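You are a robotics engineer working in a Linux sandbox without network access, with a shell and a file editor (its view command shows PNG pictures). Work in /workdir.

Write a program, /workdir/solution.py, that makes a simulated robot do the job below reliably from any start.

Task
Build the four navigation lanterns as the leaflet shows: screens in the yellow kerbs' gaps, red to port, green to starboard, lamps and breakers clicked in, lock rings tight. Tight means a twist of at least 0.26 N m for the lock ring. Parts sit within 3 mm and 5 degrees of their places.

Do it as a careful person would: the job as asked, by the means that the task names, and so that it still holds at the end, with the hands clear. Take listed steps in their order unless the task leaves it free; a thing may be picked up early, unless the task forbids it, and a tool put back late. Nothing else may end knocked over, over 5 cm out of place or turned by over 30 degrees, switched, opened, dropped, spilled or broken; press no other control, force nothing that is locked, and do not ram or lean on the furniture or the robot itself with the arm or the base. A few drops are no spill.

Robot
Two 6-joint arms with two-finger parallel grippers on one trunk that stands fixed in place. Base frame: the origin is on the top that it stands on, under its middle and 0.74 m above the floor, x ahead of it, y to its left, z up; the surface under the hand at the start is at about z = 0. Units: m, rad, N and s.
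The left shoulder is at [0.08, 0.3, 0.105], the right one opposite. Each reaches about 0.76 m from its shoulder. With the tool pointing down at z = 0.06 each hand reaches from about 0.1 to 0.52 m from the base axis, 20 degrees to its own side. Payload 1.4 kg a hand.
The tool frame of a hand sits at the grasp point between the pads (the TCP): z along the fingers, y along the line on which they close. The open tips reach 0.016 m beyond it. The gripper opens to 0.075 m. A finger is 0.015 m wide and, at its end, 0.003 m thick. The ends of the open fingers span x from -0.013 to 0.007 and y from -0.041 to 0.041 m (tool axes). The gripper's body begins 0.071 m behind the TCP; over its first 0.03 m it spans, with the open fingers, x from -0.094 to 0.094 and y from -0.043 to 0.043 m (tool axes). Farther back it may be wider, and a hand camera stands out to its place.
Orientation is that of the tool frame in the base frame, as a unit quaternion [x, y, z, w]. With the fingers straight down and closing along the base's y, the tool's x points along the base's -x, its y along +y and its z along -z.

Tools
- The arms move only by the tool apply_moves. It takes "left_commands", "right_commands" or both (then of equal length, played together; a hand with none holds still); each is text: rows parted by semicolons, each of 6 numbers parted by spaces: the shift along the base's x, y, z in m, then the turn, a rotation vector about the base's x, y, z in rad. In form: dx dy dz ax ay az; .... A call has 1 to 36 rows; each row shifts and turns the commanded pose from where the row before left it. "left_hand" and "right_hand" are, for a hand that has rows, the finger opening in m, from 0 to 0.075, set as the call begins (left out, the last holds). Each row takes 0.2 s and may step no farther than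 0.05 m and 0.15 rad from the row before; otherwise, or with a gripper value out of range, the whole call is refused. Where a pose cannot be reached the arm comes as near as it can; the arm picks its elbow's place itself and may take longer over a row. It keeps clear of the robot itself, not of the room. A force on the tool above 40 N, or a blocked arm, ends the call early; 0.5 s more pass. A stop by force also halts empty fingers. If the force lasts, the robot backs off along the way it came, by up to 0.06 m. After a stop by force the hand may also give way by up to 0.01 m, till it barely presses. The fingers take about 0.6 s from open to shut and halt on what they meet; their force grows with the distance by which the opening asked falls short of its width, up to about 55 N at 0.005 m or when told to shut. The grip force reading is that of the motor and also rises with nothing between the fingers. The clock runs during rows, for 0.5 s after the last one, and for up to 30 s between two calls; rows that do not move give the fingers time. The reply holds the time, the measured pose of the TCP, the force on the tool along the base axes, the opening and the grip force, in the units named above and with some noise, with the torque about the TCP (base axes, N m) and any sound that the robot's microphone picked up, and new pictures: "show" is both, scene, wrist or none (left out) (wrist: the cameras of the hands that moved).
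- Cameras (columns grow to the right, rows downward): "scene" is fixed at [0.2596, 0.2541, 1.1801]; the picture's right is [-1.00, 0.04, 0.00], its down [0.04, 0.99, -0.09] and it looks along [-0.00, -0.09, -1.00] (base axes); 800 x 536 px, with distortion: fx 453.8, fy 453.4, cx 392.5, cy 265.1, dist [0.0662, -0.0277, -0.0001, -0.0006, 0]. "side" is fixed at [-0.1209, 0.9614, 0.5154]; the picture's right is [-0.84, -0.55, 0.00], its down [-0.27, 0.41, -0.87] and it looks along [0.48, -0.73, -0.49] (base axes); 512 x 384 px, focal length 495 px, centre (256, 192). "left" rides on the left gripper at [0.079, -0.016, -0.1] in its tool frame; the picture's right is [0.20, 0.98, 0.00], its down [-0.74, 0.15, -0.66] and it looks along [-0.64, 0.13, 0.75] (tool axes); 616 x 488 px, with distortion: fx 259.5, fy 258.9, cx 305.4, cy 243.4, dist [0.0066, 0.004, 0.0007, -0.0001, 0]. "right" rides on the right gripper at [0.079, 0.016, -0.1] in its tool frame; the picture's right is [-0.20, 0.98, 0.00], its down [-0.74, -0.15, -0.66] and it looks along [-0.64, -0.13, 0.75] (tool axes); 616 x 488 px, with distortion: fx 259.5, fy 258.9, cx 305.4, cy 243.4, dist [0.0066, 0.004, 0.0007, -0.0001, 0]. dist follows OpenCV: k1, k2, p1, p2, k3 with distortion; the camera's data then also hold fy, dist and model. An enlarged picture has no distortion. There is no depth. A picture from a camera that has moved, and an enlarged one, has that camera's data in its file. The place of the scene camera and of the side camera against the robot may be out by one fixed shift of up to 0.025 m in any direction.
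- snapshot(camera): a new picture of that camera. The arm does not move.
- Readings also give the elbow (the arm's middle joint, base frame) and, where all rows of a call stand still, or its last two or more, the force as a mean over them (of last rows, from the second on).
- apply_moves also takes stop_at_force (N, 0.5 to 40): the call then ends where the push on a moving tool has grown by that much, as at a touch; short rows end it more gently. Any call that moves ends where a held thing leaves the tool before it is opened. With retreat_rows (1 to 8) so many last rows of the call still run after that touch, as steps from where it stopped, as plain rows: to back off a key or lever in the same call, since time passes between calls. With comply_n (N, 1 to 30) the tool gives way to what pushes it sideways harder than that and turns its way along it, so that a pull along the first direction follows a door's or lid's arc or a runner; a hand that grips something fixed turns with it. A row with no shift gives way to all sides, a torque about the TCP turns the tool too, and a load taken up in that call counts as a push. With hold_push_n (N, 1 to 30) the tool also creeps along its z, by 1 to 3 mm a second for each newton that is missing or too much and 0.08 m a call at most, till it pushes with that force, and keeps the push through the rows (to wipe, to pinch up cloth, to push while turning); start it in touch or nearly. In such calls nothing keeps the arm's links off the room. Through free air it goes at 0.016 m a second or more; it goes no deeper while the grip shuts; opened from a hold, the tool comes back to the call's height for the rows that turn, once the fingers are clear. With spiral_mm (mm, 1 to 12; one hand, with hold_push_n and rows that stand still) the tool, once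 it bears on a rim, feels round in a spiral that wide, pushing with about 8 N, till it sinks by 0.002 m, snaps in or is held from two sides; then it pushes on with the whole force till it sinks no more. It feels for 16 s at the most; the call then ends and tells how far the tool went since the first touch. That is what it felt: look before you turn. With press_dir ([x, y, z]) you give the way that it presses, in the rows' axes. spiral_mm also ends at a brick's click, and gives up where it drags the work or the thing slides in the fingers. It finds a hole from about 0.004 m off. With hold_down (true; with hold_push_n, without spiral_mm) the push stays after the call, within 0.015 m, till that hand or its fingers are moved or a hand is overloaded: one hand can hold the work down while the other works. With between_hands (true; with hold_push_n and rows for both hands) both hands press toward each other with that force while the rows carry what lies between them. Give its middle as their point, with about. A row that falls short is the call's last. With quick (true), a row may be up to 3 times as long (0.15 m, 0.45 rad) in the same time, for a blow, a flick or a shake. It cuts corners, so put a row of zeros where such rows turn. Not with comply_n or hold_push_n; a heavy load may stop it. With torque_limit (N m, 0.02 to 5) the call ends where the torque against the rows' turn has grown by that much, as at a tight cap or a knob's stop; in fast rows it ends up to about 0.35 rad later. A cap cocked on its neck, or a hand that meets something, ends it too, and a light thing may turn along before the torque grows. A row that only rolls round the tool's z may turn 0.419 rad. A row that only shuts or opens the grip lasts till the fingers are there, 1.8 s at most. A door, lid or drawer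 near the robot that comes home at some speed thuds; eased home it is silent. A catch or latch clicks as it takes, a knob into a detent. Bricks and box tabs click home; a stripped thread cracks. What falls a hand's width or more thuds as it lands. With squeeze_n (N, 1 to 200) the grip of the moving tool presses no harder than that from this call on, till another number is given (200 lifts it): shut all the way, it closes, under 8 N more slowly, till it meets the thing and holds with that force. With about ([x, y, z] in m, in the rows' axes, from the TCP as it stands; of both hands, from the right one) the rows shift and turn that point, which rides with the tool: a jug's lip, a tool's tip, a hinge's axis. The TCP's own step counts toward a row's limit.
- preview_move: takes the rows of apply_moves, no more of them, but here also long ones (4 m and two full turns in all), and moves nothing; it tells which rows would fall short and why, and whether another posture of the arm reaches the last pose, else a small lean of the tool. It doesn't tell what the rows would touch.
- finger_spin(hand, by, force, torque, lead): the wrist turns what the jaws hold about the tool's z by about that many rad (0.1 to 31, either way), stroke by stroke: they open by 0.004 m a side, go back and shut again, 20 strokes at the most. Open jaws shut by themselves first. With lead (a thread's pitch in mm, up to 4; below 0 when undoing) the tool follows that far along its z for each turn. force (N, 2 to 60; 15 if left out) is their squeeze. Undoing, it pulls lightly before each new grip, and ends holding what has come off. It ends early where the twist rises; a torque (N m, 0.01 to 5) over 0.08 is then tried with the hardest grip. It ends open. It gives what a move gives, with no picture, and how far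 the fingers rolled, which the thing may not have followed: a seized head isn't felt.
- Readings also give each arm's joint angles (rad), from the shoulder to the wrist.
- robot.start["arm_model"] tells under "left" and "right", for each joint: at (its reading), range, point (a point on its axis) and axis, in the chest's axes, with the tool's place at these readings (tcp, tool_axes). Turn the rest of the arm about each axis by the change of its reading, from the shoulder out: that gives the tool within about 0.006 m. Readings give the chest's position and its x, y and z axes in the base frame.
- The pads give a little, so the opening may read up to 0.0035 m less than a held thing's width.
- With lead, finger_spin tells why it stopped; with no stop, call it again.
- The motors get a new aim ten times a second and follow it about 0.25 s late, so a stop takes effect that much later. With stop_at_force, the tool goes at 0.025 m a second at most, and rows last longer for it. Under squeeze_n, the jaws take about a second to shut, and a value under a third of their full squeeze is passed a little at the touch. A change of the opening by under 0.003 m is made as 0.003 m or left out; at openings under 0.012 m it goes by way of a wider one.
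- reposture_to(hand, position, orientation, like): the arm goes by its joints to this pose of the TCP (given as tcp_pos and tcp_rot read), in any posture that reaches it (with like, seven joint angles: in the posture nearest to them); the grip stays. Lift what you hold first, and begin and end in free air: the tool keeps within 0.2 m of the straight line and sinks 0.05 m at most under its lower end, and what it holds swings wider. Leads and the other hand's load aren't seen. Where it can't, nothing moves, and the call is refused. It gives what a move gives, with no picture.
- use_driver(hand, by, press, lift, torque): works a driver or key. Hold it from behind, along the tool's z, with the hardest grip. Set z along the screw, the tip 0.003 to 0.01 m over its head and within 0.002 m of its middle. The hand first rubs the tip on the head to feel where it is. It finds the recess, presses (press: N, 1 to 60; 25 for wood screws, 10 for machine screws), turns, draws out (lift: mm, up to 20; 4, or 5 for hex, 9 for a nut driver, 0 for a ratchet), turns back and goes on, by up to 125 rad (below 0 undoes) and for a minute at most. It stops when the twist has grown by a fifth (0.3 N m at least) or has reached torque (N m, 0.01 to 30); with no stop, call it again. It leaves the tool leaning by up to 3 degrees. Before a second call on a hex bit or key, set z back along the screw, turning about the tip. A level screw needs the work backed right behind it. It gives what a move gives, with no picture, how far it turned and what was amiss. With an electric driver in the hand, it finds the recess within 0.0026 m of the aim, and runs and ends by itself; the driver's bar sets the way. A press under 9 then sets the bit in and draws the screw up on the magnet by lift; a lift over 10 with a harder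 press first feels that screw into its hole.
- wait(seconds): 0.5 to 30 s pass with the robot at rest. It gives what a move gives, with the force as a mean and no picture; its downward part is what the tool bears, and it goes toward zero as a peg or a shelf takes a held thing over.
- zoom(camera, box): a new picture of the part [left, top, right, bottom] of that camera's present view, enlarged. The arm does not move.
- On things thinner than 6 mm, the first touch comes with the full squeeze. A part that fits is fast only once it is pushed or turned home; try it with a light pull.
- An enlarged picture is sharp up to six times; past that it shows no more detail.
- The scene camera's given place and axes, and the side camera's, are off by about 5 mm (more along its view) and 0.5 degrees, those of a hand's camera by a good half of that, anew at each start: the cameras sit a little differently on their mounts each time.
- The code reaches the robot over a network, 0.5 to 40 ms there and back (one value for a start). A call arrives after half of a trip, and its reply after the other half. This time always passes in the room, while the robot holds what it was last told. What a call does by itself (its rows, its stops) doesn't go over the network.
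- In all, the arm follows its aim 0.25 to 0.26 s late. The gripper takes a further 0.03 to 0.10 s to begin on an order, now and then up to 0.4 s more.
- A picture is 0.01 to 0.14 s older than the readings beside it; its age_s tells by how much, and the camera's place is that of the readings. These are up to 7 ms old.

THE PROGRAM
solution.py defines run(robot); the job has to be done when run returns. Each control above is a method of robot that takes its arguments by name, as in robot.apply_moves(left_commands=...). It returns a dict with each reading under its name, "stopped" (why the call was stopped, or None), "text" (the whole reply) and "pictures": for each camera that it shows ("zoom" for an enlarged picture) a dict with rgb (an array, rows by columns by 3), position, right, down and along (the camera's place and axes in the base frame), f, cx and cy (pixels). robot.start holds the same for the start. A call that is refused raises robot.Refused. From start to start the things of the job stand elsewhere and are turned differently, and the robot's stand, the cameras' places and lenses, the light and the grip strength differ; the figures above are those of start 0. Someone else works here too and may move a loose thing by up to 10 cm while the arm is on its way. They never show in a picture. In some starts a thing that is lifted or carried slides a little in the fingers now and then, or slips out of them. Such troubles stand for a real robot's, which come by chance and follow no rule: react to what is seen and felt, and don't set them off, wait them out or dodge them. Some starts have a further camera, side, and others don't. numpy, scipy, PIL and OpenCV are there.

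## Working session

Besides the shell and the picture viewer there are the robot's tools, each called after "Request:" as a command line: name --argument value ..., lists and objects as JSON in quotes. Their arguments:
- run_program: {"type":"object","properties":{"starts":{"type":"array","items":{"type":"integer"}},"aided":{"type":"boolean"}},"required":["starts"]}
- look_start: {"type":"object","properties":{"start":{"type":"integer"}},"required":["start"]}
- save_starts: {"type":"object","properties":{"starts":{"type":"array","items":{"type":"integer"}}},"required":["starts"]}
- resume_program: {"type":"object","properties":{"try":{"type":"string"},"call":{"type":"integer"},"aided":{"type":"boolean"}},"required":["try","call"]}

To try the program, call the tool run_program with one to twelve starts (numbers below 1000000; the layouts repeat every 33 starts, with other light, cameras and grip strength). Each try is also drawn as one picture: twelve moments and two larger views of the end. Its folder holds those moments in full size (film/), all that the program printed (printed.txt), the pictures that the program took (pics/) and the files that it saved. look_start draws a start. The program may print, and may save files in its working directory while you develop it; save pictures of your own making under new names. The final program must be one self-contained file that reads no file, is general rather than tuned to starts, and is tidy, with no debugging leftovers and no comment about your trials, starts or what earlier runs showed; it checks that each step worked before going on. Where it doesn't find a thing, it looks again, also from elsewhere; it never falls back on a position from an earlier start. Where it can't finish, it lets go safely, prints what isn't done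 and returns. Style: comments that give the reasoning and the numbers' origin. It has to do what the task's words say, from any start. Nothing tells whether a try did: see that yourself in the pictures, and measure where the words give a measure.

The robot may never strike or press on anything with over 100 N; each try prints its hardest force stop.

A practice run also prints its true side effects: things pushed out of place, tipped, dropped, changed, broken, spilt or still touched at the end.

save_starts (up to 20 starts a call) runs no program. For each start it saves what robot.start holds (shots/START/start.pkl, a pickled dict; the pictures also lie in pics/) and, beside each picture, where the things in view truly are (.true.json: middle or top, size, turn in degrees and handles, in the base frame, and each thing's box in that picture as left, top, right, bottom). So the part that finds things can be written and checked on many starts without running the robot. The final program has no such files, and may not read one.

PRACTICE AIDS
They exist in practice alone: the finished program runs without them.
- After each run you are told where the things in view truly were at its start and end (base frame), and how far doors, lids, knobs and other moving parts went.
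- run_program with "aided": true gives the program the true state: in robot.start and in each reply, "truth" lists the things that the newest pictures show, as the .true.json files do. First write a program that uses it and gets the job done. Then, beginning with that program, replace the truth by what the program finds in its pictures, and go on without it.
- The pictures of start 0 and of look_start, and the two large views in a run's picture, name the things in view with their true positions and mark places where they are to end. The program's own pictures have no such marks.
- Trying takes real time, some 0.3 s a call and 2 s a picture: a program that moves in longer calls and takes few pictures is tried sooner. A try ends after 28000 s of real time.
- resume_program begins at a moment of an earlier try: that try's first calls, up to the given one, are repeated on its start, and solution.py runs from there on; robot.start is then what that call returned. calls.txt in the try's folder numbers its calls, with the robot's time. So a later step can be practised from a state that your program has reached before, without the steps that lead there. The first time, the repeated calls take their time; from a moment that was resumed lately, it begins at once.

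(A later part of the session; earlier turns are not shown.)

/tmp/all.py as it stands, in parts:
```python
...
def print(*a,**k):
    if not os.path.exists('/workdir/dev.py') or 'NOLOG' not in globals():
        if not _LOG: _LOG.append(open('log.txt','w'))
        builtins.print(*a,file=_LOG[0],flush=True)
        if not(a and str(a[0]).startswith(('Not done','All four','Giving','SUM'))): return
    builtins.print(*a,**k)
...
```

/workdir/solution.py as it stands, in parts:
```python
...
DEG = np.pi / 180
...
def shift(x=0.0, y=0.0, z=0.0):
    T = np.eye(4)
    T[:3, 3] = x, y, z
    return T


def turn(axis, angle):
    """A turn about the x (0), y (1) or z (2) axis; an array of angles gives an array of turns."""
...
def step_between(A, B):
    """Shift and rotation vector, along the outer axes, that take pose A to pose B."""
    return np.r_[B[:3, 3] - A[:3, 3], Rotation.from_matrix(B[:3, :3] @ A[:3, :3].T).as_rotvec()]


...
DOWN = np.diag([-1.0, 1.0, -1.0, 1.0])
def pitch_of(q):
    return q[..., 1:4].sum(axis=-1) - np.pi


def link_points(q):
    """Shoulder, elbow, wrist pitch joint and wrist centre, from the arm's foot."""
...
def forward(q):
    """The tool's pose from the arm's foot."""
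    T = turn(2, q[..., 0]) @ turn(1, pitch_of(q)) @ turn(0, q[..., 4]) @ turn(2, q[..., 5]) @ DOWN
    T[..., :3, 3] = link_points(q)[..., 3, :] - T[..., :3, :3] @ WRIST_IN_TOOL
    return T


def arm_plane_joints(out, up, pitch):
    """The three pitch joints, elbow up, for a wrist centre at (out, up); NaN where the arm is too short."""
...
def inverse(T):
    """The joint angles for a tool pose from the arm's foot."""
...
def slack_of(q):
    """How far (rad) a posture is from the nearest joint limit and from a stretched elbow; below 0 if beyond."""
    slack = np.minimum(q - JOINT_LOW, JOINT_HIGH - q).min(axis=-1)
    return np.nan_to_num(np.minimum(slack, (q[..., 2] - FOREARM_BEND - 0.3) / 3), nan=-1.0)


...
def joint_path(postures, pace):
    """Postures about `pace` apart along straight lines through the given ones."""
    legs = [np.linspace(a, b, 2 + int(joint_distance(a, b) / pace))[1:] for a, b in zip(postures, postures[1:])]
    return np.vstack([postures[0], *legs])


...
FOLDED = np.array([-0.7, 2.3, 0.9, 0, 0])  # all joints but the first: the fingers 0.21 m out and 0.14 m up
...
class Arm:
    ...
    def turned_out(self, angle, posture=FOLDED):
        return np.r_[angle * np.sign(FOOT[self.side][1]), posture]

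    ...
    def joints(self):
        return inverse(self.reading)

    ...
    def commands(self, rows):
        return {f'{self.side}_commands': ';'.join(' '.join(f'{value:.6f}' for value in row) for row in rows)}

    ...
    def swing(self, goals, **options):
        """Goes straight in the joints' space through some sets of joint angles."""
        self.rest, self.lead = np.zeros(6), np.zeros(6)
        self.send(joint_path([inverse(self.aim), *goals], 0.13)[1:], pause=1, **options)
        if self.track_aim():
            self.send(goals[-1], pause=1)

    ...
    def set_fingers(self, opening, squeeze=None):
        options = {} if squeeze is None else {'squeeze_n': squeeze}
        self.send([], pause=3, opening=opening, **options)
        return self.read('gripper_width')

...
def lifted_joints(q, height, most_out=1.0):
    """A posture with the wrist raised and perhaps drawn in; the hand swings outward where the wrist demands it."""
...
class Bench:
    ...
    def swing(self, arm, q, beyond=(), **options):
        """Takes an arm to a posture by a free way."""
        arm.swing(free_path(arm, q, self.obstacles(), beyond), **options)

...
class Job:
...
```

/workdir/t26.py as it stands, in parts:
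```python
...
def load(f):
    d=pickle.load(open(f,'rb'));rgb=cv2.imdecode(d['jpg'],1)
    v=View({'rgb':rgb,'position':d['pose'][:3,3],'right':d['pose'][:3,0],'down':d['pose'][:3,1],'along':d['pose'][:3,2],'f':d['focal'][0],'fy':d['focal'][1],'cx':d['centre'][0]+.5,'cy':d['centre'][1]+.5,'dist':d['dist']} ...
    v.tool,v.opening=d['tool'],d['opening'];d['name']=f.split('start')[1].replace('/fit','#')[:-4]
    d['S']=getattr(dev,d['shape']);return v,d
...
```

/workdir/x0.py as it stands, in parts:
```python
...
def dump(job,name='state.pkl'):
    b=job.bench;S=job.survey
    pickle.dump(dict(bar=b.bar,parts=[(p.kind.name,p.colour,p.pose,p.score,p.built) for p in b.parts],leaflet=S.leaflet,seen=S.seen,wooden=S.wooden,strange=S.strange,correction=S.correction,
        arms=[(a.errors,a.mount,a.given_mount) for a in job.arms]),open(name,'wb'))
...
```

```bash
cd /workdir && sed -n 108,150p runs/021_start81/log.txt | cut -c1-260; echo; echo ======85; sed -n 25,200p runs/021_start85/log.txt | cut -c1-220
```

```text
   down -3.0 [ 0.4 -0.6 -0.5  0.3 -0.3 -0.3]
   sight #53 c254 0.87 413 [-0.2  0.3 -0.3 -0.0 -0.0  0.0] 
   hold #54 c255 0.96 74 [-0.1  0.2  0.1 -0.8  0.0 -0.2] 
   in seat [ 0.8  0.2 -0.6  1.0 -0.1  0.0]
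   seated #55 c259 0.92 120 [-0.2 -0.4  0.2  1.2 -0.8  0.0] [0.92, 0.77]
   press 12 [-0.9 -0.6 -2.6  0.1  0.5 -0.3] [-3.1, -0.5, 9.4]
   press 16 [-1.6  0.1 -3.3  0.0  0.6 -0.3] [-0.6, -0.5, 13.1]
   !! c266 heard: snap
   press 20 [-1.1  1.3 -4.8  0.0  0.6 -0.2] [6.0, 2.9, 18.3]
== starboard lamp t=524 cpu=108
   white lamp 0.80 [  7.0 160.9   8.8] [('L', 5, 5, 18, 0.8, 15.7, 224, 61), ('L', 45, 45, 18, 0.0, 9.8, 255, 16), ('R', 6, 6, 18, 0.0, 8.3, 511, -264)]
   !! c271 stopped in row 21 (left hand): the arm was blocked (arm near the robot's body); the commanded pose is now the measured one
starboard lamp: the left arm stopped: stopped in row 21 (left hand): the arm was blocked (arm near the robot's body); the commanded pose is now the measured one
== starboard lamp t=540 cpu=113
   white lamp 0.80 [  7.0 160.9   8.8] [('L', 0, 0, 18, 0.0, 17.4, 234, 59), ('L', 45, 45, 18, 0.0, 9.6, 255, 16), ('R', 6, 6, 18, 0.0, 8.3, 511, -264)]
starboard lamp: the left arm has no free way there
== starboard lamp t=540 cpu=120
   white lamp 0.80 [  7.0 160.9   8.8] [('L', 10, 10, 18, 0.8, 17.8, 224, 61), ('L', 45, 45, 18, 0.0, 9.8, 255, 16), ('R', 6, 6, 18, 0.0, 8.3, 511, -264)]
starboard lamp: the left arm has no free way there
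== starboard lamp t=540 cpu=126
   white lamp 0.80 [  7.0 160.9   8.8] [('L', 12, 12, 18, 2.9, 20.2, 224, 61), ('L', 45, 45, 18, 0.0, 9.8, 255, 16), ('R', 6, 6, 18, 0.0, 8.3, 511, -264)]
starboard lamp: the left arm has no free way there
== starboard lamp t=540 cpu=132
   white lamp 0.80 [  7.0 160.9   8.8] [('L', 35, 35, 18, 0.8, 20.5, 235, 185), ('R', 45, 45, 18, 0.0, 10.2, 372, 47), ('R', 14, 14, 18, 0.0, 8.5, 511, -264)]
starboard lamp: the left arm has no free way there
== starboard lamp t=540 cpu=139
   white lamp 0.80 [  7.0 160.9   8.8] [('L', 15, 0, 42, 0.5, 20.2, 234, 59), ('L', 45, 45, 18, 0.0, 9.6, 255, 16), ('R', 6, 6, 18, 0.0, 8.3, 511, -264)]
starboard lamp: the left arm has no free way there
== starboard lamp t=540 cpu=145
   white lamp 0.80 [  7.0 160.9   8.8] [('L', 0, 0, 18, 2.9, 22.1, 234, 59), ('L', 45, 45, 18, 0.0, 9.6, 255, 16), ('R', 6, 6, 18, 0.0, 8.3, 511, -264)]
starboard lamp: the left arm has no free way there
== starboard lamp t=540 cpu=151
   white lamp 0.80 [  7.0 160.9   8.8] [('L', 12, 12, 18, 2.9, 21.9, 235, 185), ('R', 45, 45, 18, 0.0, 10.2, 372, 47), ('R', 14, 14, 18, 0.0, 8.5, 511, -264)]
starboard lamp: the left arm has no free way there
== port wide screen t=540 cpu=157
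   black wide screen 0.85 [ 199.6 -179.9   18.0] [('R', 0, 0, 34, 0.0, 7.1, 322, -72)]
   locate #56 c283 0.9 203 [ 1.1 -0.3 -1.9  0.2 -0.4  1.6] 
   at grip [-0.6 -0.7 -0.6 -0.2 -0.1 -0.0]
   gripped 33.0 of 33.7 15.1
   hold #57 c290 0.92 163 [ 0.9 -0.1 -0.9 -0.1 -0.0 -0.3] 
   sight #58 c292 0.88 223 [ 0.6 -1.1  0.4  0.1 -0.1 -0.2] 
   over [ 0.1  0.2  0.1 -0.0 -0.1  0.0]
   down 0.4 [-0.0 -0.3  4.4  0.1 -0.1 -0.2]

======85
   calib #22 c48 0.92 662 [-0.2  0.0  0.1 -0.1 -0.3 -0.1] True
   calib #23 c50 0.93 341 [ 0.3  0.5 -0.4  0.0  0.2  0.2] True
   calib #24 c52 0.95 811 [-0.4 -0.5 -0.5  0.0  0.2 -0.0] True
   calib #25 c55 0.95 588 [-0.3  0.0 -0.2 -0.2  0.1  0.1] True
   survey #26 c67 scene 19 19 ['white lamp 0.61', 'white lamp 0.57']
   survey #27 c77 scene 19 19 ['white lamp 0.61', 'white lamp 0.57']
   survey #28 c88 scene 19 20 ['white lamp 0.61', 'white lamp 0.57', 'white lamp 0.52']
   survey #29 c98 scene 19 20 ['white lamp 0.61', 'white lamp 0.57', 'white lamp 0.52']
   survey #30 c108 scene 19 20 ['white lamp 0.61', 'white lamp 0.57', 'white lamp 0.52']
   survey #31 c112 left 19 20 ['white lamp 0.61', 'white lamp 0.57', 'white lamp 0.52']
   survey #32 c114 left 19 20 ['white lamp 0.61', 'white lamp 0.57', 'white lamp 0.52']
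   survey #33 c116 left 19 20 ['white lamp 0.61', 'white lamp 0.57', 'white lamp 0.52']
   survey #34 c118 left 19 20 ['white lamp 0.61', 'white lamp 0.57', 'white lamp 0.52']
   survey #35 c120 left 19 20 ['white lamp 0.61', 'white lamp 0.57', 'white lamp 0.52']
   survey #36 c122 left 19 20 ['white lamp 0.61', 'white lamp 0.57', 'white lamp 0.52']
   survey #37 c124 left 19 20 ['white lamp 0.61', 'white lamp 0.57', 'white lamp 0.52']
   survey #38 c127 right 19 20 ['white lamp 0.61', 'white lamp 0.57', 'white lamp 0.52']
   survey #39 c129 right 19 20 ['white lamp 0.61', 'white lamp 0.57', 'white lamp 0.52']
   survey #40 c131 right 19 20 ['white lamp 0.61', 'white lamp 0.57', 'white lamp 0.52']
   survey #41 c133 right 19 20 ['white lamp 0.61', 'white lamp 0.57', 'white lamp 0.52']
   survey #42 c135 right 19 20 ['white lamp 0.61', 'white lamp 0.57', 'white lamp 0.52']
   survey #43 c137 right 19 20 ['white lamp 0.61', 'white lamp 0.57', 'white lamp 0.52']
   survey #44 c139 right 19 20 ['white lamp 0.61', 'white lamp 0.57', 'white lamp 0.52']
   lag right [-0.6  4.4  3.4  1.4  0.1 -0.1]
   survey #45 c142 right 19 20 ['white lamp 0.61', 'white lamp 0.57', 'white lamp 0.52']
   survey #46 c144 right 19 20 ['white lamp 0.61', 'white lamp 0.57', 'white lamp 0.52']
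== port lamp t=290 cpu=69
   white lamp 0.61 [324.2 211.9   8.8] [('R', 45, 45, 18, 0.0, 12.9, 119, -33), ('L', 0, 0, 18, 0.0, 7.6, 329, -25)]
   lag right [-2.0 -1.3  0.0 -1.1  0.2  0.2]
   locate #47 c149 0.07 128 [-1.3 38.1  3.7  0.0  0.0  4.6] 
   survey #48 c150 right 18 19 ['white lamp 0.57', 'white lamp 0.52']
port lamp: the white lamp is not where it was
   survey #49 c163 scene 19 20 ['white lamp 0.60', 'white lamp 0.57', 'white lamp 0.52']
   survey #50 c173 scene 19 20 ['white lamp 0.61', 'white lamp 0.57', 'white lamp 0.52']
   survey #51 c184 scene 19 20 ['white lamp 0.61', 'white lamp 0.57', 'white lamp 0.52']
   survey #52 c194 scene 19 20 ['white lamp 0.61', 'white lamp 0.57', 'white lamp 0.52']
   survey #53 c204 scene 19 20 ['white lamp 0.64', 'white lamp 0.57', 'white lamp 0.52']
   survey #54 c208 left 19 20 ['white lamp 0.64', 'white lamp 0.57', 'white lamp 0.52']
   survey #55 c210 left 19 20 ['white lamp 0.64', 'white lamp 0.57', 'white lamp 0.52']
   survey #56 c212 left 19 20 ['white lamp 0.64', 'white lamp 0.57', 'white lamp 0.52']
   survey #57 c214 left 19 20 ['white lamp 0.64', 'white lamp 0.57', 'white lamp 0.52']
   survey #58 c216 left 19 20 ['white lamp 0.64', 'white lamp 0.57', 'white lamp 0.52']
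   survey #59 c218 left 19 20 ['white lamp 0.64', 'white lamp 0.57', 'white lamp 0.52']
   survey #60 c220 left 19 20 ['white lamp 0.64', 'white lamp 0.57', 'white lamp 0.52']
   survey #61 c223 right 19 20 ['white lamp 0.64', 'white lamp 0.57', 'white lamp 0.52']
   survey #62 c225 right 19 20 ['white lamp 0.64', 'white lamp 0.57', 'white lamp 0.52']
   survey #63 c227 right 19 20 ['white lamp 0.64', 'white lamp 0.57', 'white lamp 0.52']
   survey #64 c229 right 19 20 ['white lamp 0.64', 'white lamp 0.57', 'white lamp 0.52']
   survey #65 c231 right 19 20 ['white lamp 0.64', 'white lamp 0.57', 'white lamp 0.52']
   survey #66 c233 right 19 20 ['white lamp 0.64', 'white lamp 0.57', 'white lamp 0.52']
   survey #67 c235 right 19 20 ['white lamp 0.64', 'white lamp 0.57', 'white lamp 0.52']
   lag right [-0.2  4.4  2.8  1.0  0.1 -0.3]
   survey #68 c237 right 19 20 ['white lamp 0.64', 'white lamp 0.57', 'white lamp 0.52']
   survey #69 c239 right 19 20 ['white lamp 0.64', 'white lamp 0.57', 'white lamp 0.52']
== masthead lamp t=501 cpu=150
   white lamp 0.57 [492.9 162.0   8.8] [('L', 0, 0, 18, 0.0, 7.6, 380, 268), ('L', 45, 45, 18, 0.0, 10.3, 227, 355), ('L', 8, 8, 18, 0.0, 9.2, 328, -115)]
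   locate #70 c244 0.89 144 [-2.2 -3.1 -0.6  0.4 -0.2  7.5] 
   at grip [-0.6 -1.1 -0.5  0.0 -0.1 -0.2]
   gripped 17.0 of 18.0 25.3
   hold #71 c251 0.93 112 [ 0.9  0.3 -1.9  0.0  1.4 -0.1] 
   set down [-0.2 -0.3  0.6 -0.1  0.0 -0.0]
   white lamp 1.00 [362.2 278.8   8.8] [('L', 45, 45, 18, 0.0, 10.3, 227, 355), ('L', 8, 8, 18, 0.0, 9.2, 328, -115)]
   locate #72 c260 0.91 139 [0.9 2.8 2.0 0.1 0.2 0.1] 
   at grip [-0.2  0.6  0.1  0.1  0.1 -0.1]
   gripped 16.7 of 18.0 25.8
   hold #73 c268 0.97 91 [-0.4  0.2 -0.2 -0.1  0.8 -1.4] 
   set down [ 0.1 -1.5  0.2 -0.5 -0.3  0.0]
   white lamp 1.00 [228.0 355.1  21.0] [('L', 8, 8, 18, 0.0, 9.2, 328, -115)]
   lag left [-1.3 -1.1 -1.3 -0.6  0.3  0.7]
   locate #74 c277 0.92 137 [ 1.0 -4.0  1.1  0.5 -0.4  0.3] 
   at grip [-0.4 -0.4 -0.8 -0.0  0.0 -0.3]
   gripped 17.0 of 18.0 26.5
   hold #75 c284 0.9 92 [-0.4  0.2 -0.3 -0.4 -0.5 -0.6] 
   sight #76 c286 0.8 388 [-0.1  0.1 -0.1 -0.1 -0.1 -0.1] 
   over [-0.0  0.1 -2.9  0.1  0.3  0.2]
   down 8.2 [ 0.2  0.2 11.1 -0.2 -0.1 -0.1]
   feel 0 [-0.9  0.6 -5.7  0.8  0.3 -0.3]
   down -3.0 [ 0.3 -0.3 -0.4  0.3 -0.1 -0.3]
   sight #77 c295 0.78 350 [-0.1 -0.2 -0.0  0.1 -0.1  0.1] 
   hold #78 c296 0.92 79 [ 0.3 -0.1 -0.2  0.1  0.5  0.2] 
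   in seat [-0.4 -0.2 -0.0 -0.1  0.1 -0.0]
   seated #79 c300 0.94 118 [-0.5  0.1 -0.2  0.4 -0.1  0.0] [0.94, 0.88]
   !! c307 heard: snap
   press 12 [-0.0  0.8 -3.1 -0.7  1.1  0.0] [-5.5, 6.7, 8.6]
== stern lamp t=680 cpu=205
   white lamp 0.64 [279.9 282.0   8.8] [('L', 0, 0, 18, 0.0, 9.6, 124, 104), ('R', 45, 45, 18, 0.0, 11.7, 119, -33), ('R', 0, 0, 18, 0.0, 7.6, 327, -205)]
   locate #80 c312 0.82 135 [ 1.0 -1.8 -0.0 -0.1 -0.0 -4.1] 
   at grip [-0.6 -0.8 -0.7 -0.1 -0.3 -0.1]
   gripped 17.0 of 18.0 27.0
   hold #81 c319 0.91 95 [-1.6  0.4 -1.0  0.0  1.2  0.2] 
   set down [-0.3 -0.8 -1.9 -0.1 -0.1 -0.1]
   white lamp 1.00 [135.4  85.9   8.8] [('R', 45, 45, 18, 0.0, 11.7, 119, -33), ('R', 0, 0, 18, 0.0, 7.6, 327, -205)]
   lag right [-0.6 -3.4 -1.1 -1.0 -0.0 -0.2]
   locate #82 c329 0.88 137 [-3.1  2.3 -0.4 -0.4 -0.2 -0.3] 
   at grip [ 0.4  0.4 -0.3  0.1  0.0 -0.3]
   gripped 16.7 of 18.0 28.3
   hold #83 c338 0.87 96 [ 0.9 -0.3 -1.2  0.6 -1.1  2.9] 
   set down [ 1.2  1.0  0.6  0.5  0.0 -0.2]
   white lamp 1.00 [119.2 -33.9  21.0] [('R', 0, 0, 18, 0.0, 7.6, 327, -205)]
   locate #84 c347 0.9 145 [ 1.0  3.3 -1.1  0.3 -0.5  0.2] 
   at grip [ 0.6 -0.5  0.9 -0.1 -0.3 -0.1]
   gripped 17.0 of 18.0 25.9
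   hold #85 c354 0.95 98 [-0.6 -0.1 -0.2  0.1 -0.4 -0.0] 
   sight #86 c356 0.89 652 [-0.1 -0.4 -0.7  0.1  0.0 -0.1] 
   over [ 0.2  0.3 -0.7 -0.0  0.0  0.0]
   down 8.2 [ 1.5  0.1  9.6  0.1 -0.3 -0.1]
   down -3.0 [ 1.2 -0.2 -0.5  0.1 -0.3 -0.1]
   sight #87 c362 0.88 556 [ 0.2 -0.1 -0.0  0.0  0.0 -0.0] 
   hold #88 c363 0.99 73 [ 0.1  0.0 -0.1  0.0  0.2 -0.0] 
   in seat [ 0.7  0.2 -0.5  0.0 -0.2  0.0]
   seated #89 c367 0.88 122 [-0.2  0.1  0.0 -0.6 -1.0  0.0] [0.88, 0.88]
   sight #90 c369 0.87 664 [-0.4  0.8 -0.4  0.0  0.0  0.2] 
   press 12 [-0.3  0.3 -0.5 -0.3  0.1 -0.1] [-0.4, 1.0, 10.9]
   !! c374 heard: snap
   press 16 [-0.4 -0.0 -1.6 -0.3  0.3 -0.1] [0.0, 2.3, 12.8]
== starboard lamp t=836 cpu=253
   white lamp 0.79 [194.5   7.1   8.8] [('R', 45, 45, 18, 0.0, 24.1, 355, -411), ('R', 6, 6, 18, 0.0, 7.1, 326, -295)]
   locate #91 c379 0.96 137 [-1.6 -0.2 -0.1 -0.5 -0.1 -7.3] 
   at grip [ 0.5 -0.8 -0.5 -0.1 -0.1 -0.1]
   gripped 16.7 of 18.0 28.9
   hold #92 c387 0.92 99 [ 0.4 -0.3 -0.2  0.3 -0.5  3.1] 
   set down [-0.1 -1.1  1.0  0.1 -0.3 -0.0]
   white lamp 1.00 [ 355.6 -411.2   21.0] [('R', 6, 6, 18, 0.0, 7.1, 326, -295)]
   locate #93 c396 0.84 145 [ 1.1 -0.6 -0.3 -0.2 -0.5  0.2] 
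   at grip [-0.6  0.2 -0.9 -0.1  0.2  0.1]
   gripped 17.0 of 18.0 25.9
   hold #94 c403 0.93 98 [-0.2  0.0  0.4  0.1 -0.8 -0.1] 
   sight #95 c405 0.92 312 [ 0.2 -0.4 -0.3 -0.0 -0.0 -0.1] 
   over [-0.2 -0.1 -0.3  0.1  0.1 -0.0]
   down 8.2 [ 0.3 -0.3  8.5 -0.1 -0.3  0.1]
   down -3.0 [ 0.9 -0.0 -1.0 -0.0 -0.3 -0.3]
   sight #96 c413 0.92 268 [-0.0  0.3 -0.5  0.1  0.0  0.1] 
   hold #97 c414 0.99 74 [ 0.2  0.1 -0.2 -0.0  0.3 -0.0] 
   in seat [ 0.9 -0.3 -0.3 -0.1 -0.1  0.0]
   seated #98 c418 0.9 123 [ 0.6 -0.7 -0.0  0.1 -1.0 -0.0] [0.81, 0.9]
   sight #99 c420 0.91 322 [ 0.1  0.6 -0.5  0.0  0.0  0.2] 
   press 12 [-2.4  0.1 -0.5  0.4  0.6 -0.4] [-1.7, 1.5, 10.2]
   !! c428 heard: snap
   press 16 [-2.2  0.7 -1.5  0.3  0.8 -0.4] [0.8, -0.6, 14.3]
== port lamp t=952 cpu=282
port lamp: no arm can bring the part there
   survey #100 c442 scene 19 20 ['white lamp 0.52']
   survey #101 c453 scene 19 20 ['white lamp 0.54']
   survey #102 c463 scene 19 20 ['white lamp 0.54']
   survey #103 c474 scene 19 20 ['white lamp 0.54']
   survey #104 c484 scene 19 20 ['white lamp 0.54']
   survey #105 c488 left 19 20 ['white lamp 0.54']
   survey #106 c490 left 19 20 ['white lamp 0.54']
   survey #107 c492 left 19 20 ['white lamp 0.54']
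   survey #108 c494 left 19 20 ['white lamp 0.54']
   survey #109 c496 left 19 20 ['white lamp 0.54']
   survey #110 c498 left 19 20 ['white lamp 0.54']
   survey #111 c500 left 19 20 ['white lamp 0.54']
   lag left [ 0.9 -1.2  0.4 -0.6 -0.0  0.7]
   survey #112 c503 right 19 20 ['white lamp 0.54']
   survey #113 c505 right 19 20 ['white lamp 0.54']
   survey #114 c507 right 19 20 ['white lamp 0.54']
   survey #115 c509 right 19 20 ['white lamp 0.54']
   survey #116 c511 right 19 20 ['white lamp 0.54']
   survey #117 c513 right 19 20 ['white lamp 0.54']
   survey #118 c515 right 19 20 ['white lamp 0.54']
   survey #119 c517 right 19 20 ['white lamp 0.54']
   survey #120 c519 right 19 20 ['white lamp 0.54']
== port lamp t=1125 cpu=352
port lamp: no arm can bring the part there
   survey #121 c532 scene 19 20 ['white lamp 0.54']
   survey #122 c543 scene 19 20 ['white lamp 0.54']
   survey #123 c553 scene 19 20 ['white lamp 0.54']
   survey #124 c564 scene 19 20 ['white lamp 0.54']
   survey #125 c574 scene 19 20 ['white lamp 0.54']
   survey #126 c578 left 19 20 ['white lamp 0.54']
   survey #127 c580 left 19 20 ['white lamp 0.54']
   survey #128 c582 left 19 20 ['white lamp 0.54']
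   survey #129 c584 left 19 20 ['white lamp 0.54']
   survey #130 c586 left 19 20 ['white lamp 0.54']
   survey #131 c588 left 19 20 ['white lamp 0.54']
```

View /workdir/runs/021_start85/fit100_survey.jpg

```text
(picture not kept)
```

```bash
cd /workdir && cat t21.py t40.py t41.py t42.py dev.py; ls runs/021_start85 | grep -v '^fit'; cat runs/021_start85/printed.txt | head -50
```

```text
from t17 import *
from common import load_true
KINDS={k.name:k for k,_,_ in SORTS}
def state_job(s):
    run=f'/workdir/runs/013_start{s}'
    if 12<=s<=23 and s!=21:
        job,st=setup(run,s);b=job.bench;S=job.survey;S.leaflet=st['leaflet']
        b.parts=[Part(KINDS[k],c,T,sc) for k,c,T,sc,_ in st['parts']]
        solid=lambda m:cv2.morphologyEx(m.view(np.uint8),cv2.MORPH_OPEN,np.ones((3,3))).view(bool)
        b.clutter=[Clutter(b.bar,solid(st['wooden']),.018)];b.unseen=Clutter(b.bar,~st['seen'],.055)
        if s in(14,15):
            for t in load_true(s):
                if not any(np.linalg.norm(p.middle()-t['centre'])<.03 for p in b.parts): b.parts.append(true_part(t))
    else:
        class R: start=pickle.load(open(f'/workdir/shots/{s}/start.pkl','rb'))
        job=Job(R);b=job.bench;S=job.survey;b.bar=pickle.load(open('/workdir/bars.pkl','rb'))[s];b.bar[2,3]=0
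        v=View(R.start['pictures']['scene']);S.cover_known(v)
        S.leaflet=find_leaflet(v,colour_maps(v,S.area_in(v,(IN_USE[0],BOARD[1],*IN_USE[2:]))&(v.covered==0))['clear'],b.bar)
        b.parts=[true_part(t) for t in load_true(s)];g=level_grid(b.bar,*IN_USE,CELL);b.unseen=Clutter(b.bar,np.zeros(g.shape[:2],bool),.055)
        br=[p for p in b.parts if p.kind is BREAKERS]
        if len(br)==2:
            m=(br[0].middle()+br[1].middle())/2;u=unit(br[0].middle()-br[1].middle());d=g-m
            b.clutter=[Clutter(b.bar,(abs(d@u)<.08)&(abs(d@np.cross(UP,u))<.016),.018)]
    b.fixtures=[Prism(b.bar@shift(WALL_X+.5),.5,1.5,0,-1,2),*(Prism(b.bar@shift(y=k*(SIDE_Y+.5)),1.5,.5,0,-1,2) for k in(-1,1)),Prism(S.leaflet@shift(.1),.104,LEAFLET.y+5*MM,0,-.01,LEAFLET.top+.01)]
    for a in job.arms:
        a.reading=a.aim=forward(a.parked);a.may_swing=lambda g:True
        def swing(goals,a=a,opening=None,**k):
            a.reading=a.aim=forward(goals[-1])
            if opening is not None: a.opening=opening
        a.swing=swing
    return job
def true_part(t):
    n=t['name'];c=t['centre'];T=shift(c[0],c[1])@turn(2,t['yaw']*DEG)
    for key,k,col in(('wide',SCREENS[0],'black'),('narrow',SCREENS[1],'blue'),('medium',SCREENS[2],'grey'),('red l',LENSES,'red'),('green',LENSES,'green'),('clear',LENSES,'clear'),('ring',RINGS,'black'),('lamp',LAMPS,'white'),('three',BREAKERS,'purple'),('ten',BREAKERS,'red'),('five',BREAKERS,'orange')):
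        if key in n: return Part(k,col,T@turn(2,np.pi*(k is LAMPS))@(k.stands+k.rests)[0])
def simulate(s):
    job=state_job(s);b=job.bench;H=job.hands;out=[];t0=time.process_time()
    for seat in job.seats:
        goal=Place(b.bar@seat.on_bar,seat.rise,True);R={p:H.route(p,goal) for p in b.loose(seat.kind,seat.colour)}
        if not R: continue
        p=min(R,key=lambda p:cost_of(R[p]));r=R[p];c=cost_of(r)-6*len(r);tag=''.join('LRlr'[t.arm+2*(t.grip.doubt>.3)] for t in r);err=''
        if np.isfinite(c):
            for t in r:
                a=job.arms[t.arm]
                try:
                    T=t.takes;H.travel(a,T,LOOK_RISE,opening=.075);b.forget(p)
                    a.held=Hold(p,inv(T)@p.pose,t.grip.width);H.carry_over(a,t.end.pose@p.kind.symmetries,t.end.rise,t.end.on_bar)
                except Trouble as e: err+='!'+str(e)[4:30]+('H' if a.held else '')
                b.forget(p);a.held=None;p.pose=t.end.pose;b.parts.append(p);a.opening=.04
        else: err=f'@{(p.middle()*1000).round()} {goal.costs.min():.0f}'
        p.pose=goal.pose;p.built=True
        if seat.kind is RINGS:
            seat.part=p;seat.arm=job.arms[r[-1].arm];dev.DEBUG=False
            try: st=job.best_stroke(seat);tag+=f'/{st[0].side[0]}{(st[2]-st[3])/DEG:.0f}/'
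            except Trouble: err+='!stroke'
        out.append(f'{seat.kind.name.split()[-1][:2]}:{tag}{c:.0f}{err}')
    print(s,f'{time.process_time()-t0:.0f}s',[round(a.parked[0],1) .item() for a in job.arms],*out,flush=True)
if __name__=='__main__':
    for s in map(int,sys.argv[1:]): simulate(s)
from t21 import *
def lamp_at(x,y,h): return Part(LAMPS,'white',shift(x/1000,y/1000)@turn(2,h*DEG)@LAMPS.rests[0])
def case(s,xy,head=None):
    job=state_job(s);b=job.bench
    if s==2:
        d=pickle.load(open('runs/019_start68/fit050.pkl','rb'));b.parts.append(Part(LAMPS,'white',d['fit']))
    p=min(b.parts,key=lambda p:np.linalg.norm(p.middle()[:2]*1000-xy));return job,p
if __name__=='__main__':
  for s,xy in((2,(161,299)),(5,(390,-98)),(14,(672,225)),(14,(585,209)),(19,(158,348)),(19,(158,348)),(15,(783,-228)),(14,(775,231)),(14,(729,426))):
    job,p=case(s,xy);b=job.bench;kind=p.kind;obs=b.obstacles(p)
    print(s,p,p.middle()*1000,'axis',round(heading_of(p.pose[:3,2])/DEG),'ranges',[round(1000*np.linalg.norm((p.middle()-a.stand()[:3,3])[:2])) for a in job.arms])
    m=shift(*p.middle());g=np.r_[kind.grips,kind.odd_grips].view(np.recarray)
    best=lambda pose,obs,rise=LOOK_RISE:Place(pose,rise).rate(kind,g,job.arms,obs).costs.min(axis=1).round(1)
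    print('   now',best(p.pose,obs),'rise15',best(p.pose,obs,.015),'bare',best(p.pose,[]),'no parts',best(p.pose,obs[:-len(b.parts)+1]))
    if kind is LAMPS: print('   skew',*[f'{k}:{best(m@turn(2,k*DEG)@inv(m)@p.pose,obs)}' for k in(-45,-30,-15,15,30,45)])
    for o in b.parts:
        if o is not p and np.linalg.norm(o.middle()-p.middle())<.16:
            k=b.parts.index(o);b.parts.pop(k);print('   without',o,o.middle()*1000,best(p.pose,b.obstacles(p)));b.parts.insert(k,o)
from t40 import *
for s,xy in((2,(161,299)),(5,(390,-98)),(14,(672,225)),(14,(585,209)),(19,(158,348)),(15,(783,-228)),(14,(775,231)),(14,(729,426))):
    job,p=case(s,xy);b=job.bench;H=job.hands
    for a in job.arms: 
        if s in(14,15): a.errors=a.USUAL.copy()
    if s==15: p.pose=shift(.779,-.224)
    if s==14 and p.kind is RINGS: p.pose=shift(-.01,-.005)@p.pose
    for seat in job.seats:
        if seat.kind is p.kind and (p.kind is not LENSES or seat.colour==p.colour) and seat.station==3: break
        q=[o for o in b.loose(seat.kind,seat.colour) if o is not p]
        if q: q=min(q,key=lambda o:o.middle()[0]);q.pose=b.bar@seat.on_bar;q.built=True
    t0=time.time();r=H.route(p,Place(b.bar@seat.on_bar,seat.rise,True));print(s,round(time.time()-t0),r[0].start.rise,end=' ');route_note(p,r)
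    if p.kind is RINGS:
        t0=time.time();H.best_rake(p);print(time.time()-t0)
from t40 import *
def explain(job,p,ai,rise,n=3,filt=None):
    arm=job.arms[ai];g=p.kind.odd_grips;obs=job.bench.obstacles(p)
    tools=((p.pose@p.kind.symmetries)[None]@g.pose[:,None]);op=np.broadcast_to(g.opening[:,None],tools.shape[:2]).ravel();db=np.broadcast_to(g.doubt[:,None],tools.shape[:2]).ravel();tools=tools.reshape(-1,4,4)
    ok=(np.abs(tools[:,2,1])<.28)&(lean_of(tools)>105*DEG);tools,op,db=tools[ok],op[ok],db[ok]
    q=arm.joints_for(tools);qo=arm.joints_for(raised(tools,rise));sl=np.minimum(slack_of(q),slack_of(qo))/DEG;ok=sl>-3
    tools,op,db,q,qo,sl=(a[ok] for a in(tools,op,db,q,qo,sl))
    c,r=body_balls(arm,q,tools,op);ab=c[...,2]-r
    G=np.c_[sl,clearance(c,r,obs)/MM,ab[:,:16].min(1)/MM,ab[:,16:].min(1)/MM,robot_gap(arm,c,r)/MM,robot_gap(arm,*body_balls(arm,qo,raised(tools,rise),.075))/MM]
    m=(G/[1.2,2.5,.83,2.5,8,8]).min(axis=1)
    for i in np.argsort(-m)[:n]:
        print('    slack,obs,tips,rest,own,ownover',G[i],'lean',round(180-lean_of(tools[i])/DEG),'open',round(op[i]/MM),'doubt',round(db[i],1),'q',q[i]/DEG,'low',ab[i,16:].argmin()+16)
if __name__=='__main__':
  for s,xy,ai in((2,(161,299),0),(5,(390,-98),1),(19,(158,348),0),(15,(783,-228),1)):
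    job,p=case(s,xy);b=job.bench
    if s==15:
        p.pose=shift(.779,-.224);b.parts=[p]
        for a in job.arms: a.errors=a.USUAL.copy()
    print(s);explain(job,p,ai,.016,4)

import pickle,glob,json,sys,os,linecache
NOLOG=1
_src=''.join(open(f).read() for f in sorted(glob.glob('/workdir/src/[a-y]_*.py')))+'\n\n'+open('/workdir/x0.py').read()
open('/tmp/all.py','w').write(_src)
exec(compile(_src,'/tmp/all.py','exec'))
from montage import montage
def draw(view,shape,T,hidden=None,im=None,col=(0,255,0),k=2):
    if im is None: im=cv2.resize((255*(view.rgb[:,:,::-1]/255.)**.7).astype(np.uint8),None,fx=k,fy=k,interpolation=cv2.INTER_CUBIC)
    for a in outline_in(view,shape,T,hidden)[1]: cv2.circle(im,tuple(np.round((a+.5)*k-.5).astype(int)),1,col,-1)
    return im
def show6(T): 
    s=six_of(T);return np.r_[s[:3]*1000,s[3:]/DEG]
calls.txt
film
film.png
log.txt
pics
printed.txt
solution.py
state.pkl
Not done: port lamp, port wide screen, port lens, port lock ring.
```

```bash
cd /workdir && grep -n -i "preview" runs/021_start108/calls.txt | wc -l; awk 'NR>=560 && NR<=600' runs/021_start108/calls.txt | cut -c1-250; grep -c . runs/021_start108/calls.txt; head -5 runs/021_start108/calls.txt | cut -c1-300
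```

```text
330
560 913.7 s apply_moves
561 914.9 s apply_moves
562 915.8 s apply_moves
563 917.3 s apply_moves
564 921.5 s apply_moves
565 922.6 s apply_moves
566 922.7 s snapshot
567 922.8 s zoom
568 923.5 s apply_moves
569 925.3 s apply_moves
570 927.0 s apply_moves
571 927.1 s zoom
572 927.2 s snapshot
573 932.1 s preview_move
574 932.1 s preview_move
575 932.2 s preview_move
576 932.2 s preview_move
577 932.3 s preview_move
578 932.4 s preview_move
579 932.4 s preview_move
580 932.5 s preview_move
581 932.5 s preview_move
582 932.6 s preview_move
583 932.6 s preview_move
584 932.7 s preview_move
585 932.7 s preview_move
586 932.8 s preview_move
587 932.8 s preview_move
588 932.9 s preview_move
589 932.9 s preview_move
590 933.0 s preview_move
591 933.0 s preview_move
592 933.1 s preview_move
593 933.1 s preview_move
594 933.2 s preview_move
595 933.2 s preview_move
596 933.3 s preview_move
597 933.4 s preview_move
598 933.4 s preview_move
599 933.5 s preview_move
600 933.5 s preview_move
1332
1 5.0 s apply_moves
2 9.5 s apply_moves
3 9.5 s snapshot
4 10.1 s zoom
5 10.2 s zoom
```

```bash
cd /workdir && python - <<'E'
import pickle
s=pickle.load(open('shots/0/start.pkl','rb'))
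import pprint
print(s.keys())
pprint.pprint(s['arm_model']['left'],width=200)
E
ls; ls runs | sed 's/_start.*//' | sort | uniq -c
```

```text
dict_keys(['stopped', 'text', 'clock', 'left_tcp_pos', 'left_tcp_rot', 'left_ft_force', 'left_moment', 'left_gripper_width', 'left_finger_force', 'left_joint angles', 'left_elbow', 'right_tcp_pos', 'right_tcp_rot', 'right_ft_force', 'right_moment', 'right_gripper_width', 'right_finger_force', 'right_joint angles', 'right_elbow', 'chest position', 'chest axes', 'pictures', 'arm_model'])
{'at': [0.00698, 0.45082, 0.0, 1.34216, 1.37253, 1.56591, 0.00593],
 'axis': [[0.0, 0.0, -1.0], [0.007, 1.0, 0.0], [0.0, 0.0, 0.0], [0.007, 1.0, 0.0], [0.007, 1.0, 0.0], [0.9997, -0.007, -0.0238], [0.0238, 0.0047, 0.9997]],
 'point': [[0.06, 0.3, -0.0409], [0.08, 0.2998, 0.0], [0.08, 0.2998, 0.0], [0.195, 0.299, 0.2377], [0.4472, 0.2973, 0.2422], [0.4849, 0.297, 0.1673], [0.4446, 0.2971, 0.133]],
 'range': [[-2.58309, 3.01942], [-1.53589, 2.05949], [0.0, 0.0], [0.03491, 3.05433], [-1.53589, 1.53589], [0.03491, 3.10669], [-2.05949, 2.05949]],
 'slides': [False, False, False, False, False, False, False],
 'tcp': [0.3975, 0.2966, 0.0031],
 'tool_axes': [[-0.9997, 0.0011, 0.0238], [0.001, 1.0, -0.0047], [-0.0238, -0.0047, -0.9997]]}
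ba.py
barfit.py
bars.pkl
build.py
common.py
dev.py
e1.py
e2.py
e3.py
e4.py
e5.py
e6.py
ed.py
errm.py
exp.py
fake.py
kin.py
lib0.py
montage.py
pics
runs
shots
solution.py
src
src_016
src_019
start0
t1.py
t10.py
t11.py
t12.py
t13.py
t14.py
t15.py
t16.py
t17.py
t18.py
t19.py
t2.py
t20.py
t21.py
t22.py
t23.py
t24.py
t25.py
t25b.py
t26.py
t27.py
t28.py
t29.py
t3.py
t30.py
t31.py
t32.py
t33.py
t34.py
t35.py
t36.py
t37.py
t38.py
t39.py
t4.py
t40.py
t41.py
t42.py
t5.py
t6.py
t7.py
t8.py
t9.py
tmp
x0.py
x1.py
x2.py
x3.py
x4.py
x5.py
x6.py
x7.py
      1 003
      1 004
      1 005
      1 006
      1 007
      1 008
      1 009
      1 010
      1 011
     12 012
     12 013
      1 014
      1 015
     12 016
      1 017
      2 018
     12 019
      1 020
     12 021
```

```bash
cd /workdir && cat build.py && cat > x8.py <<'E'

def run(robot):
    job=Job(robot);L,R=job.arms;rng=np.random.default_rng();out=[]
    for a in job.arms: a.swing([np.r_[a.joints()[0],FOLDED],a.parked])
    def probe(arm,mid,goal,tag):
        first=joint_path([inverse(arm.aim),mid],0.01);first=first[np.linspace(0,len(first)-1,11).round().astype(int)]
        path=np.vstack([first,np.linspace(mid,goal,27)[1:]]);P=forward(path)
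        rows=[step_between(A,B) for A,B in zip(P,P[1:])]
        try: t=robot.preview_move(**arm.commands(rows))['text']
        except robot.Refused as e: t='REFUSED '+str(e)
        out.append(dict(side=arm.side,path=path,text=t,tag=tag,opening=arm.opening,other=arm.other.joints()))
    def target(lo,hi,yaws,top=.16):
        while True:
            r=rng.uniform(lo,hi);yaw=rng.uniform(*yaws)
            T=shift(r*np.cos(yaw),r*np.sin(yaw),rng.uniform(0.005,top))@turn(2,rng.uniform(0,6.3))@turn(1,rng.uniform(0,65)*DEG)@turn(2,rng.uniform(0,6.3))@DOWN
            q=inverse(T)
            if slack_of(q)>0.5*DEG: return q
    def outside(q):
        w=link_points(q)[3]
        for more in(.12,.08,.16,.05,.2):
            m=np.r_[q[0],arm_plane_joints(np.hypot(*w[:2])+more,w[2]+.02,pitch_of(q)),q[4:]]
            if slack_of(m)>0: return m
        return np.r_[q[0],FOLDED]
    for opening in(.075,.02):
        L.set_fingers(opening)
        for k in range(350):
            q=target(.03,.16,(-.5,1.6));probe(L,outside(q),q,'own')
        for k in range(250):
            q=target(.08,.4,(-2.4,-.9),.25)
            m=q.copy();m[0]=min(q[0]+.9,-.3) if rng.random()<.6 else m[0]
            if m[0]==q[0]: m=lifted_joints(q,.1);m[0]+=.5
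            probe(L,m,q,'mast')
        pickle.dump(out,open('probe.pkl','wb'))
    L.set_fingers(.075)
    for k in range(4):
        R.swing([R.turned_out(rng.uniform(.2,1.1))])
        for k in range(60):
            q=target(.45,.75,(-1.75,-1.2),.25);m=q.copy();m[0]=-.6;probe(L,m,q,'other')
    pickle.dump(out,open('probe.pkl','wb'))
    print('SUM',len(out))
E
python build.py x0.py x8.py && tail -5 solution.py && cp -r src src_021
```

```text
import glob,sys
src=''.join(open(f).read() for f in sorted(glob.glob('/workdir/src/[a-y]_*.py')))
for f in sys.argv[1:]: src+='\n\n'+open(f).read()
open('/workdir/solution.py','w').write(src)
compile(src,'solution.py','exec')
        R.swing([R.turned_out(rng.uniform(.2,1.1))])
        for k in range(60):
            q=target(.45,.75,(-1.75,-1.2),.25);m=q.copy();m[0]=-.6;probe(L,m,q,'other')
    pickle.dump(out,open('probe.pkl','wb'))
    print('SUM',len(out))
```

Request:
run_program --starts '[0,1,2,3]'

```text
start 0: the program ran to its end; ended at 71 s after 1449 calls; force stops 0; side effects: none; picture: runs/022_start0/film.png
truly, at the start (base frame, m): wide light screen middle [0.436, 0.162, 0.018], turned -22.0 degrees; red lantern lens middle [0.078, -0.13, 0.025], turned -29.0 degrees; narrow light screen middle [0.336, 0.421, 0.018], turned 101.0 degrees; clear lantern lens middle [0.168, -0.327, 0.025], turned -142.0 degrees; medium light screen middle [0.452, 0.262, 0.018], turned -5.0 degrees; clear lantern lens middle [0.426, -0.107, 0.025], turned 179.0 degrees; wide light screen middle [0.536, 0.557, 0.018], turned -36.0 degrees; green lantern lens middle [0.535, -0.146, 0.025], turned -108.0 degrees; lantern lamp middle [0.424, 0.316, 0.009], turned -1.0 degrees; lock ring middle [0.148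, 0.157, 0.007], turned -25.0 degrees; three amp blade breaker middle [0.291, -0.354, 0.022], turned -107.0 degrees; lantern lamp middle [0.517, 0.427, 0.009], turned -28.0 degrees; lock ring middle [0.224, 0.564, 0.007], turned 78.0 degrees; ten amp blade breaker middle [0.317, -0.268, 0.022], turned -107.0 degrees; lantern lamp middle [0.34, 0.369, 0.009], turned -29.0 degrees; lock ring middle [0.395, 0.541, 0.007], turned 125.0 degrees
truly, at the end (base frame, m): wide light screen middle [0.436, 0.162, 0.018], turned -22.0 degrees; red lantern lens middle [0.078, -0.13, 0.025], turned -29.0 degrees; narrow light screen middle [0.336, 0.421, 0.018], turned 101.0 degrees; clear lantern lens middle [0.168, -0.327, 0.025], turned -142.0 degrees; medium light screen middle [0.452, 0.262, 0.018], turned -5.0 degrees; clear lantern lens middle [0.426, -0.107, 0.025], turned 179.0 degrees; wide light screen middle [0.536, 0.557, 0.018], turned -36.0 degrees; green lantern lens middle [0.535, -0.146, 0.025], turned -108.0 degrees; lantern lamp middle [0.424, 0.316, 0.009], turned -1.0 degrees; lock ring middle [0.148, 0.157, 0.007], turned -25.0 degrees; three amp blade breaker middle [0.291, -0.354, 0.022], turned -107.0 degrees; lantern lamp middle [0.517, 0.427, 0.009], turned -28.0 degrees; lock ring middle [0.224, 0.564, 0.007], turned 78.0 degrees; ten amp blade breaker middle [0.317, -0.268, 0.022], turned -107.0 degrees; lantern lamp middle [0.34, 0.369, 0.009], turned -29.0 degrees; lock ring middle [0.395, 0.541, 0.007], turned 125.0 degrees
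SUM 1440

start 1: the program ran to its end; ended at 72 s after 1449 calls; force stops 0; side effects: none; picture: runs/022_start1/film.png
truly, at the start (base frame, m): wide light screen middle [0.171, -0.169, 0.018], turned -53.0 degrees; red lantern lens middle [0.463, -0.578, 0.025], turned -164.0 degrees; narrow light screen middle [0.321, -0.002, 0.018], turned 118.0 degrees; clear lantern lens middle [0.163, -0.251, 0.025], turned 149.0 degrees; medium light screen middle [0.376, -0.036, 0.018], turned 136.0 degrees; clear lantern lens middle [0.422, -0.297, 0.025], turned -133.0 degrees; wide light screen middle [0.426, -0.105, 0.018], turned 125.0 degrees; green lantern lens middle [0.409, -0.486, 0.025], turned -121.0 degrees; lantern lamp middle [0.415, -0.17, 0.009], turned -86.0 degrees; lock ring middle [0.558, 0.137, 0.007], turned -163.0 degrees; three amp blade breaker middle [0.119, -0.504, 0.022], turned -119.0 degrees; lantern lamp middle [0.45, 0.14, 0.009], turned -33.0 degrees; lock ring middle [0.448, 0.058, 0.007], turned 168.0 degrees; ten amp blade breaker middle [0.164, -0.425, 0.022], turned -119.0 degrees; lantern lamp middle [0.502, 0.209, 0.009], turned -1.0 degrees; lock ring middle [0.324, 0.291, 0.007], turned -56.0 degrees
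truly, at the end (base frame, m): wide light screen middle [0.171, -0.169, 0.018], turned -53.0 degrees; red lantern lens middle [0.463, -0.578, 0.025], turned -164.0 degrees; narrow light screen middle [0.321, -0.002, 0.018], turned 118.0 degrees; clear lantern lens middle [0.163, -0.251, 0.025], turned 149.0 degrees; medium light screen middle [0.376, -0.036, 0.018], turned 136.0 degrees; clear lantern lens middle [0.422, -0.297, 0.025], turned -133.0 degrees; wide light screen middle [0.426, -0.105, 0.018], turned 125.0 degrees; green lantern lens middle [0.409, -0.486, 0.025], turned -121.0 degrees; lantern lamp middle [0.415, -0.17, 0.009], turned -86.0 degrees; lock ring middle [0.558, 0.137, 0.007], turned -163.0 degrees; three amp blade breaker middle [0.119, -0.504, 0.022], turned -119.0 degrees; lantern lamp middle [0.45, 0.14, 0.009], turned -33.0 degrees; lock ring middle [0.448, 0.058, 0.007], turned 168.0 degrees; ten amp blade breaker middle [0.164, -0.425, 0.022], turned -119.0 degrees; lantern lamp middle [0.502, 0.209, 0.009], turned -1.0 degrees; lock ring middle [0.324, 0.291, 0.007], turned -56.0 degrees
SUM 1440

start 2: the program ran to its end; ended at 39 s after 1449 calls; force stops 0; side effects: none; picture: runs/022_start2/film.png
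truly, at the start (base frame, m): wide light screen middle [0.321, 0.63, 0.018], turned -87.0 degrees; red lantern lens middle [0.146, 0.232, 0.025], turned 37.0 degrees; narrow light screen middle [0.362, 0.767, 0.018], turned -66.0 degrees; clear lantern lens middle [0.428, 0.195, 0.025], turned -47.0 degrees; medium light screen middle [0.125, 0.444, 0.018], turned 124.0 degrees; clear lantern lens middle [0.393, -0.078, 0.025], turned 48.0 degrees; wide light screen middle [0.121, 0.642, 0.018], turned -143.0 degrees; green lantern lens middle [0.222, -0.273, 0.025], turned -167.0 degrees; lantern lamp middle [0.441, 0.426, 0.009], turned 28.0 degrees; lock ring middle [0.435, 0.346, 0.007], turned -1.0 degrees; three amp blade breaker middle [0.186, -0.022, 0.022], turned -73.0 degrees; lantern lamp middle [0.167, 0.385, 0.009], turned 8.0 degrees; lock ring middle [0.378, 0.511, 0.007], turned 19.0 degrees; ten amp blade breaker middle [0.159, 0.064, 0.022], turned -73.0 degrees; lantern lamp middle [0.403, 0.642, 0.009], turned 28.0 degrees; lock ring middle [0.531, 0.718, 0.007], turned 83.0 degrees
truly, at the end (base frame, m): wide light screen middle [0.321, 0.63, 0.018], turned -87.0 degrees; red lantern lens middle [0.146, 0.232, 0.025], turned 37.0 degrees; narrow light screen middle [0.362, 0.767, 0.018], turned -66.0 degrees; clear lantern lens middle [0.428, 0.195, 0.025], turned -47.0 degrees; medium light screen middle [0.125, 0.444, 0.018], turned 124.0 degrees; clear lantern lens middle [0.393, -0.078, 0.025], turned 48.0 degrees; wide light screen middle [0.121, 0.642, 0.018], turned -143.0 degrees; green lantern lens middle [0.222, -0.273, 0.025], turned -167.0 degrees; lantern lamp middle [0.441, 0.426, 0.009], turned 28.0 degrees; lock ring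 middle [0.435, 0.346, 0.007], turned -1.0 degrees; three amp blade breaker middle [0.186, -0.022, 0.022], turned -73.0 degrees; lantern lamp middle [0.167, 0.385, 0.009], turned 8.0 degrees; lock ring middle [0.378, 0.511, 0.007], turned 19.0 degrees; ten amp blade breaker middle [0.159, 0.064, 0.022], turned -73.0 degrees; lantern lamp middle [0.403, 0.642, 0.009], turned 28.0 degrees; lock ring middle [0.531, 0.718, 0.007], turned 83.0 degrees
SUM 1440

start 3: the program ran to its end; ended at 66 s after 1449 calls; force stops 0; side effects: none; picture: runs/022_start3/film.png
truly, at the start (base frame, m): wide light screen middle [0.452, -0.075, 0.018], turned 1.0 degrees; red lantern lens middle [0.461, -0.497, 0.025], turned -156.0 degrees; narrow light screen middle [0.077, -0.121, 0.018], turned -145.0 degrees; clear lantern lens middle [0.166, -0.645, 0.025], turned -12.0 degrees; medium light screen middle [0.226, 0.376, 0.018], turned -71.0 degrees; clear lantern lens middle [0.363, -0.421, 0.025], turned 123.0 degrees; wide light screen middle [0.447, 0.123, 0.018], turned 52.0 degrees; green lantern lens middle [0.446, -0.209, 0.025], turned 145.0 degrees; lantern lamp middle [0.41, 0.37, 0.009], turned 26.0 degrees; lock ring middle [0.147, -0.121, 0.007], turned -165.0 degrees; three amp blade breaker middle [0.278, -0.499, 0.022], turned -78.0 degrees; lantern lamp middle [0.11, 0.18, 0.009], turned -180.0 degrees; lock ring middle [0.559, 0.284, 0.007], turned 147.0 degrees; ten amp blade breaker middle [0.259, -0.411, 0.022], turned -78.0 degrees; lantern lamp middle [0.397, -0.047, 0.009], turned 149.0 degrees; lock ring middle [0.362, 0.151, 0.007], turned -17.0 degrees
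truly, at the end (base frame, m): wide light screen middle [0.452, -0.075, 0.018], turned 1.0 degrees; red lantern lens middle [0.461, -0.497, 0.025], turned -156.0 degrees; narrow light screen middle [0.077, -0.121, 0.018], turned -145.0 degrees; clear lantern lens middle [0.166, -0.645, 0.025], turned -12.0 degrees; medium light screen middle [0.226, 0.376, 0.018], turned -71.0 degrees; clear lantern lens middle [0.363, -0.421, 0.025], turned 123.0 degrees; wide light screen middle [0.447, 0.123, 0.018], turned 52.0 degrees; green lantern lens middle [0.446, -0.209, 0.025], turned 145.0 degrees; lantern lamp middle [0.41, 0.37, 0.009], turned 26.0 degrees; lock ring middle [0.147, -0.121, 0.007], turned -165.0 degrees; three amp blade breaker middle [0.278, -0.499, 0.022], turned -78.0 degrees; lantern lamp middle [0.11, 0.18, 0.009], turned -180.0 degrees; lock ring middle [0.559, 0.284, 0.007], turned 147.0 degrees; ten amp blade breaker middle [0.259, -0.411, 0.022], turned -78.0 degrees; lantern lamp middle [0.397, -0.047, 0.009], turned 149.0 degrees; lock ring middle [0.362, 0.151, 0.007], turned -17.0 degrees
SUM 1440
```

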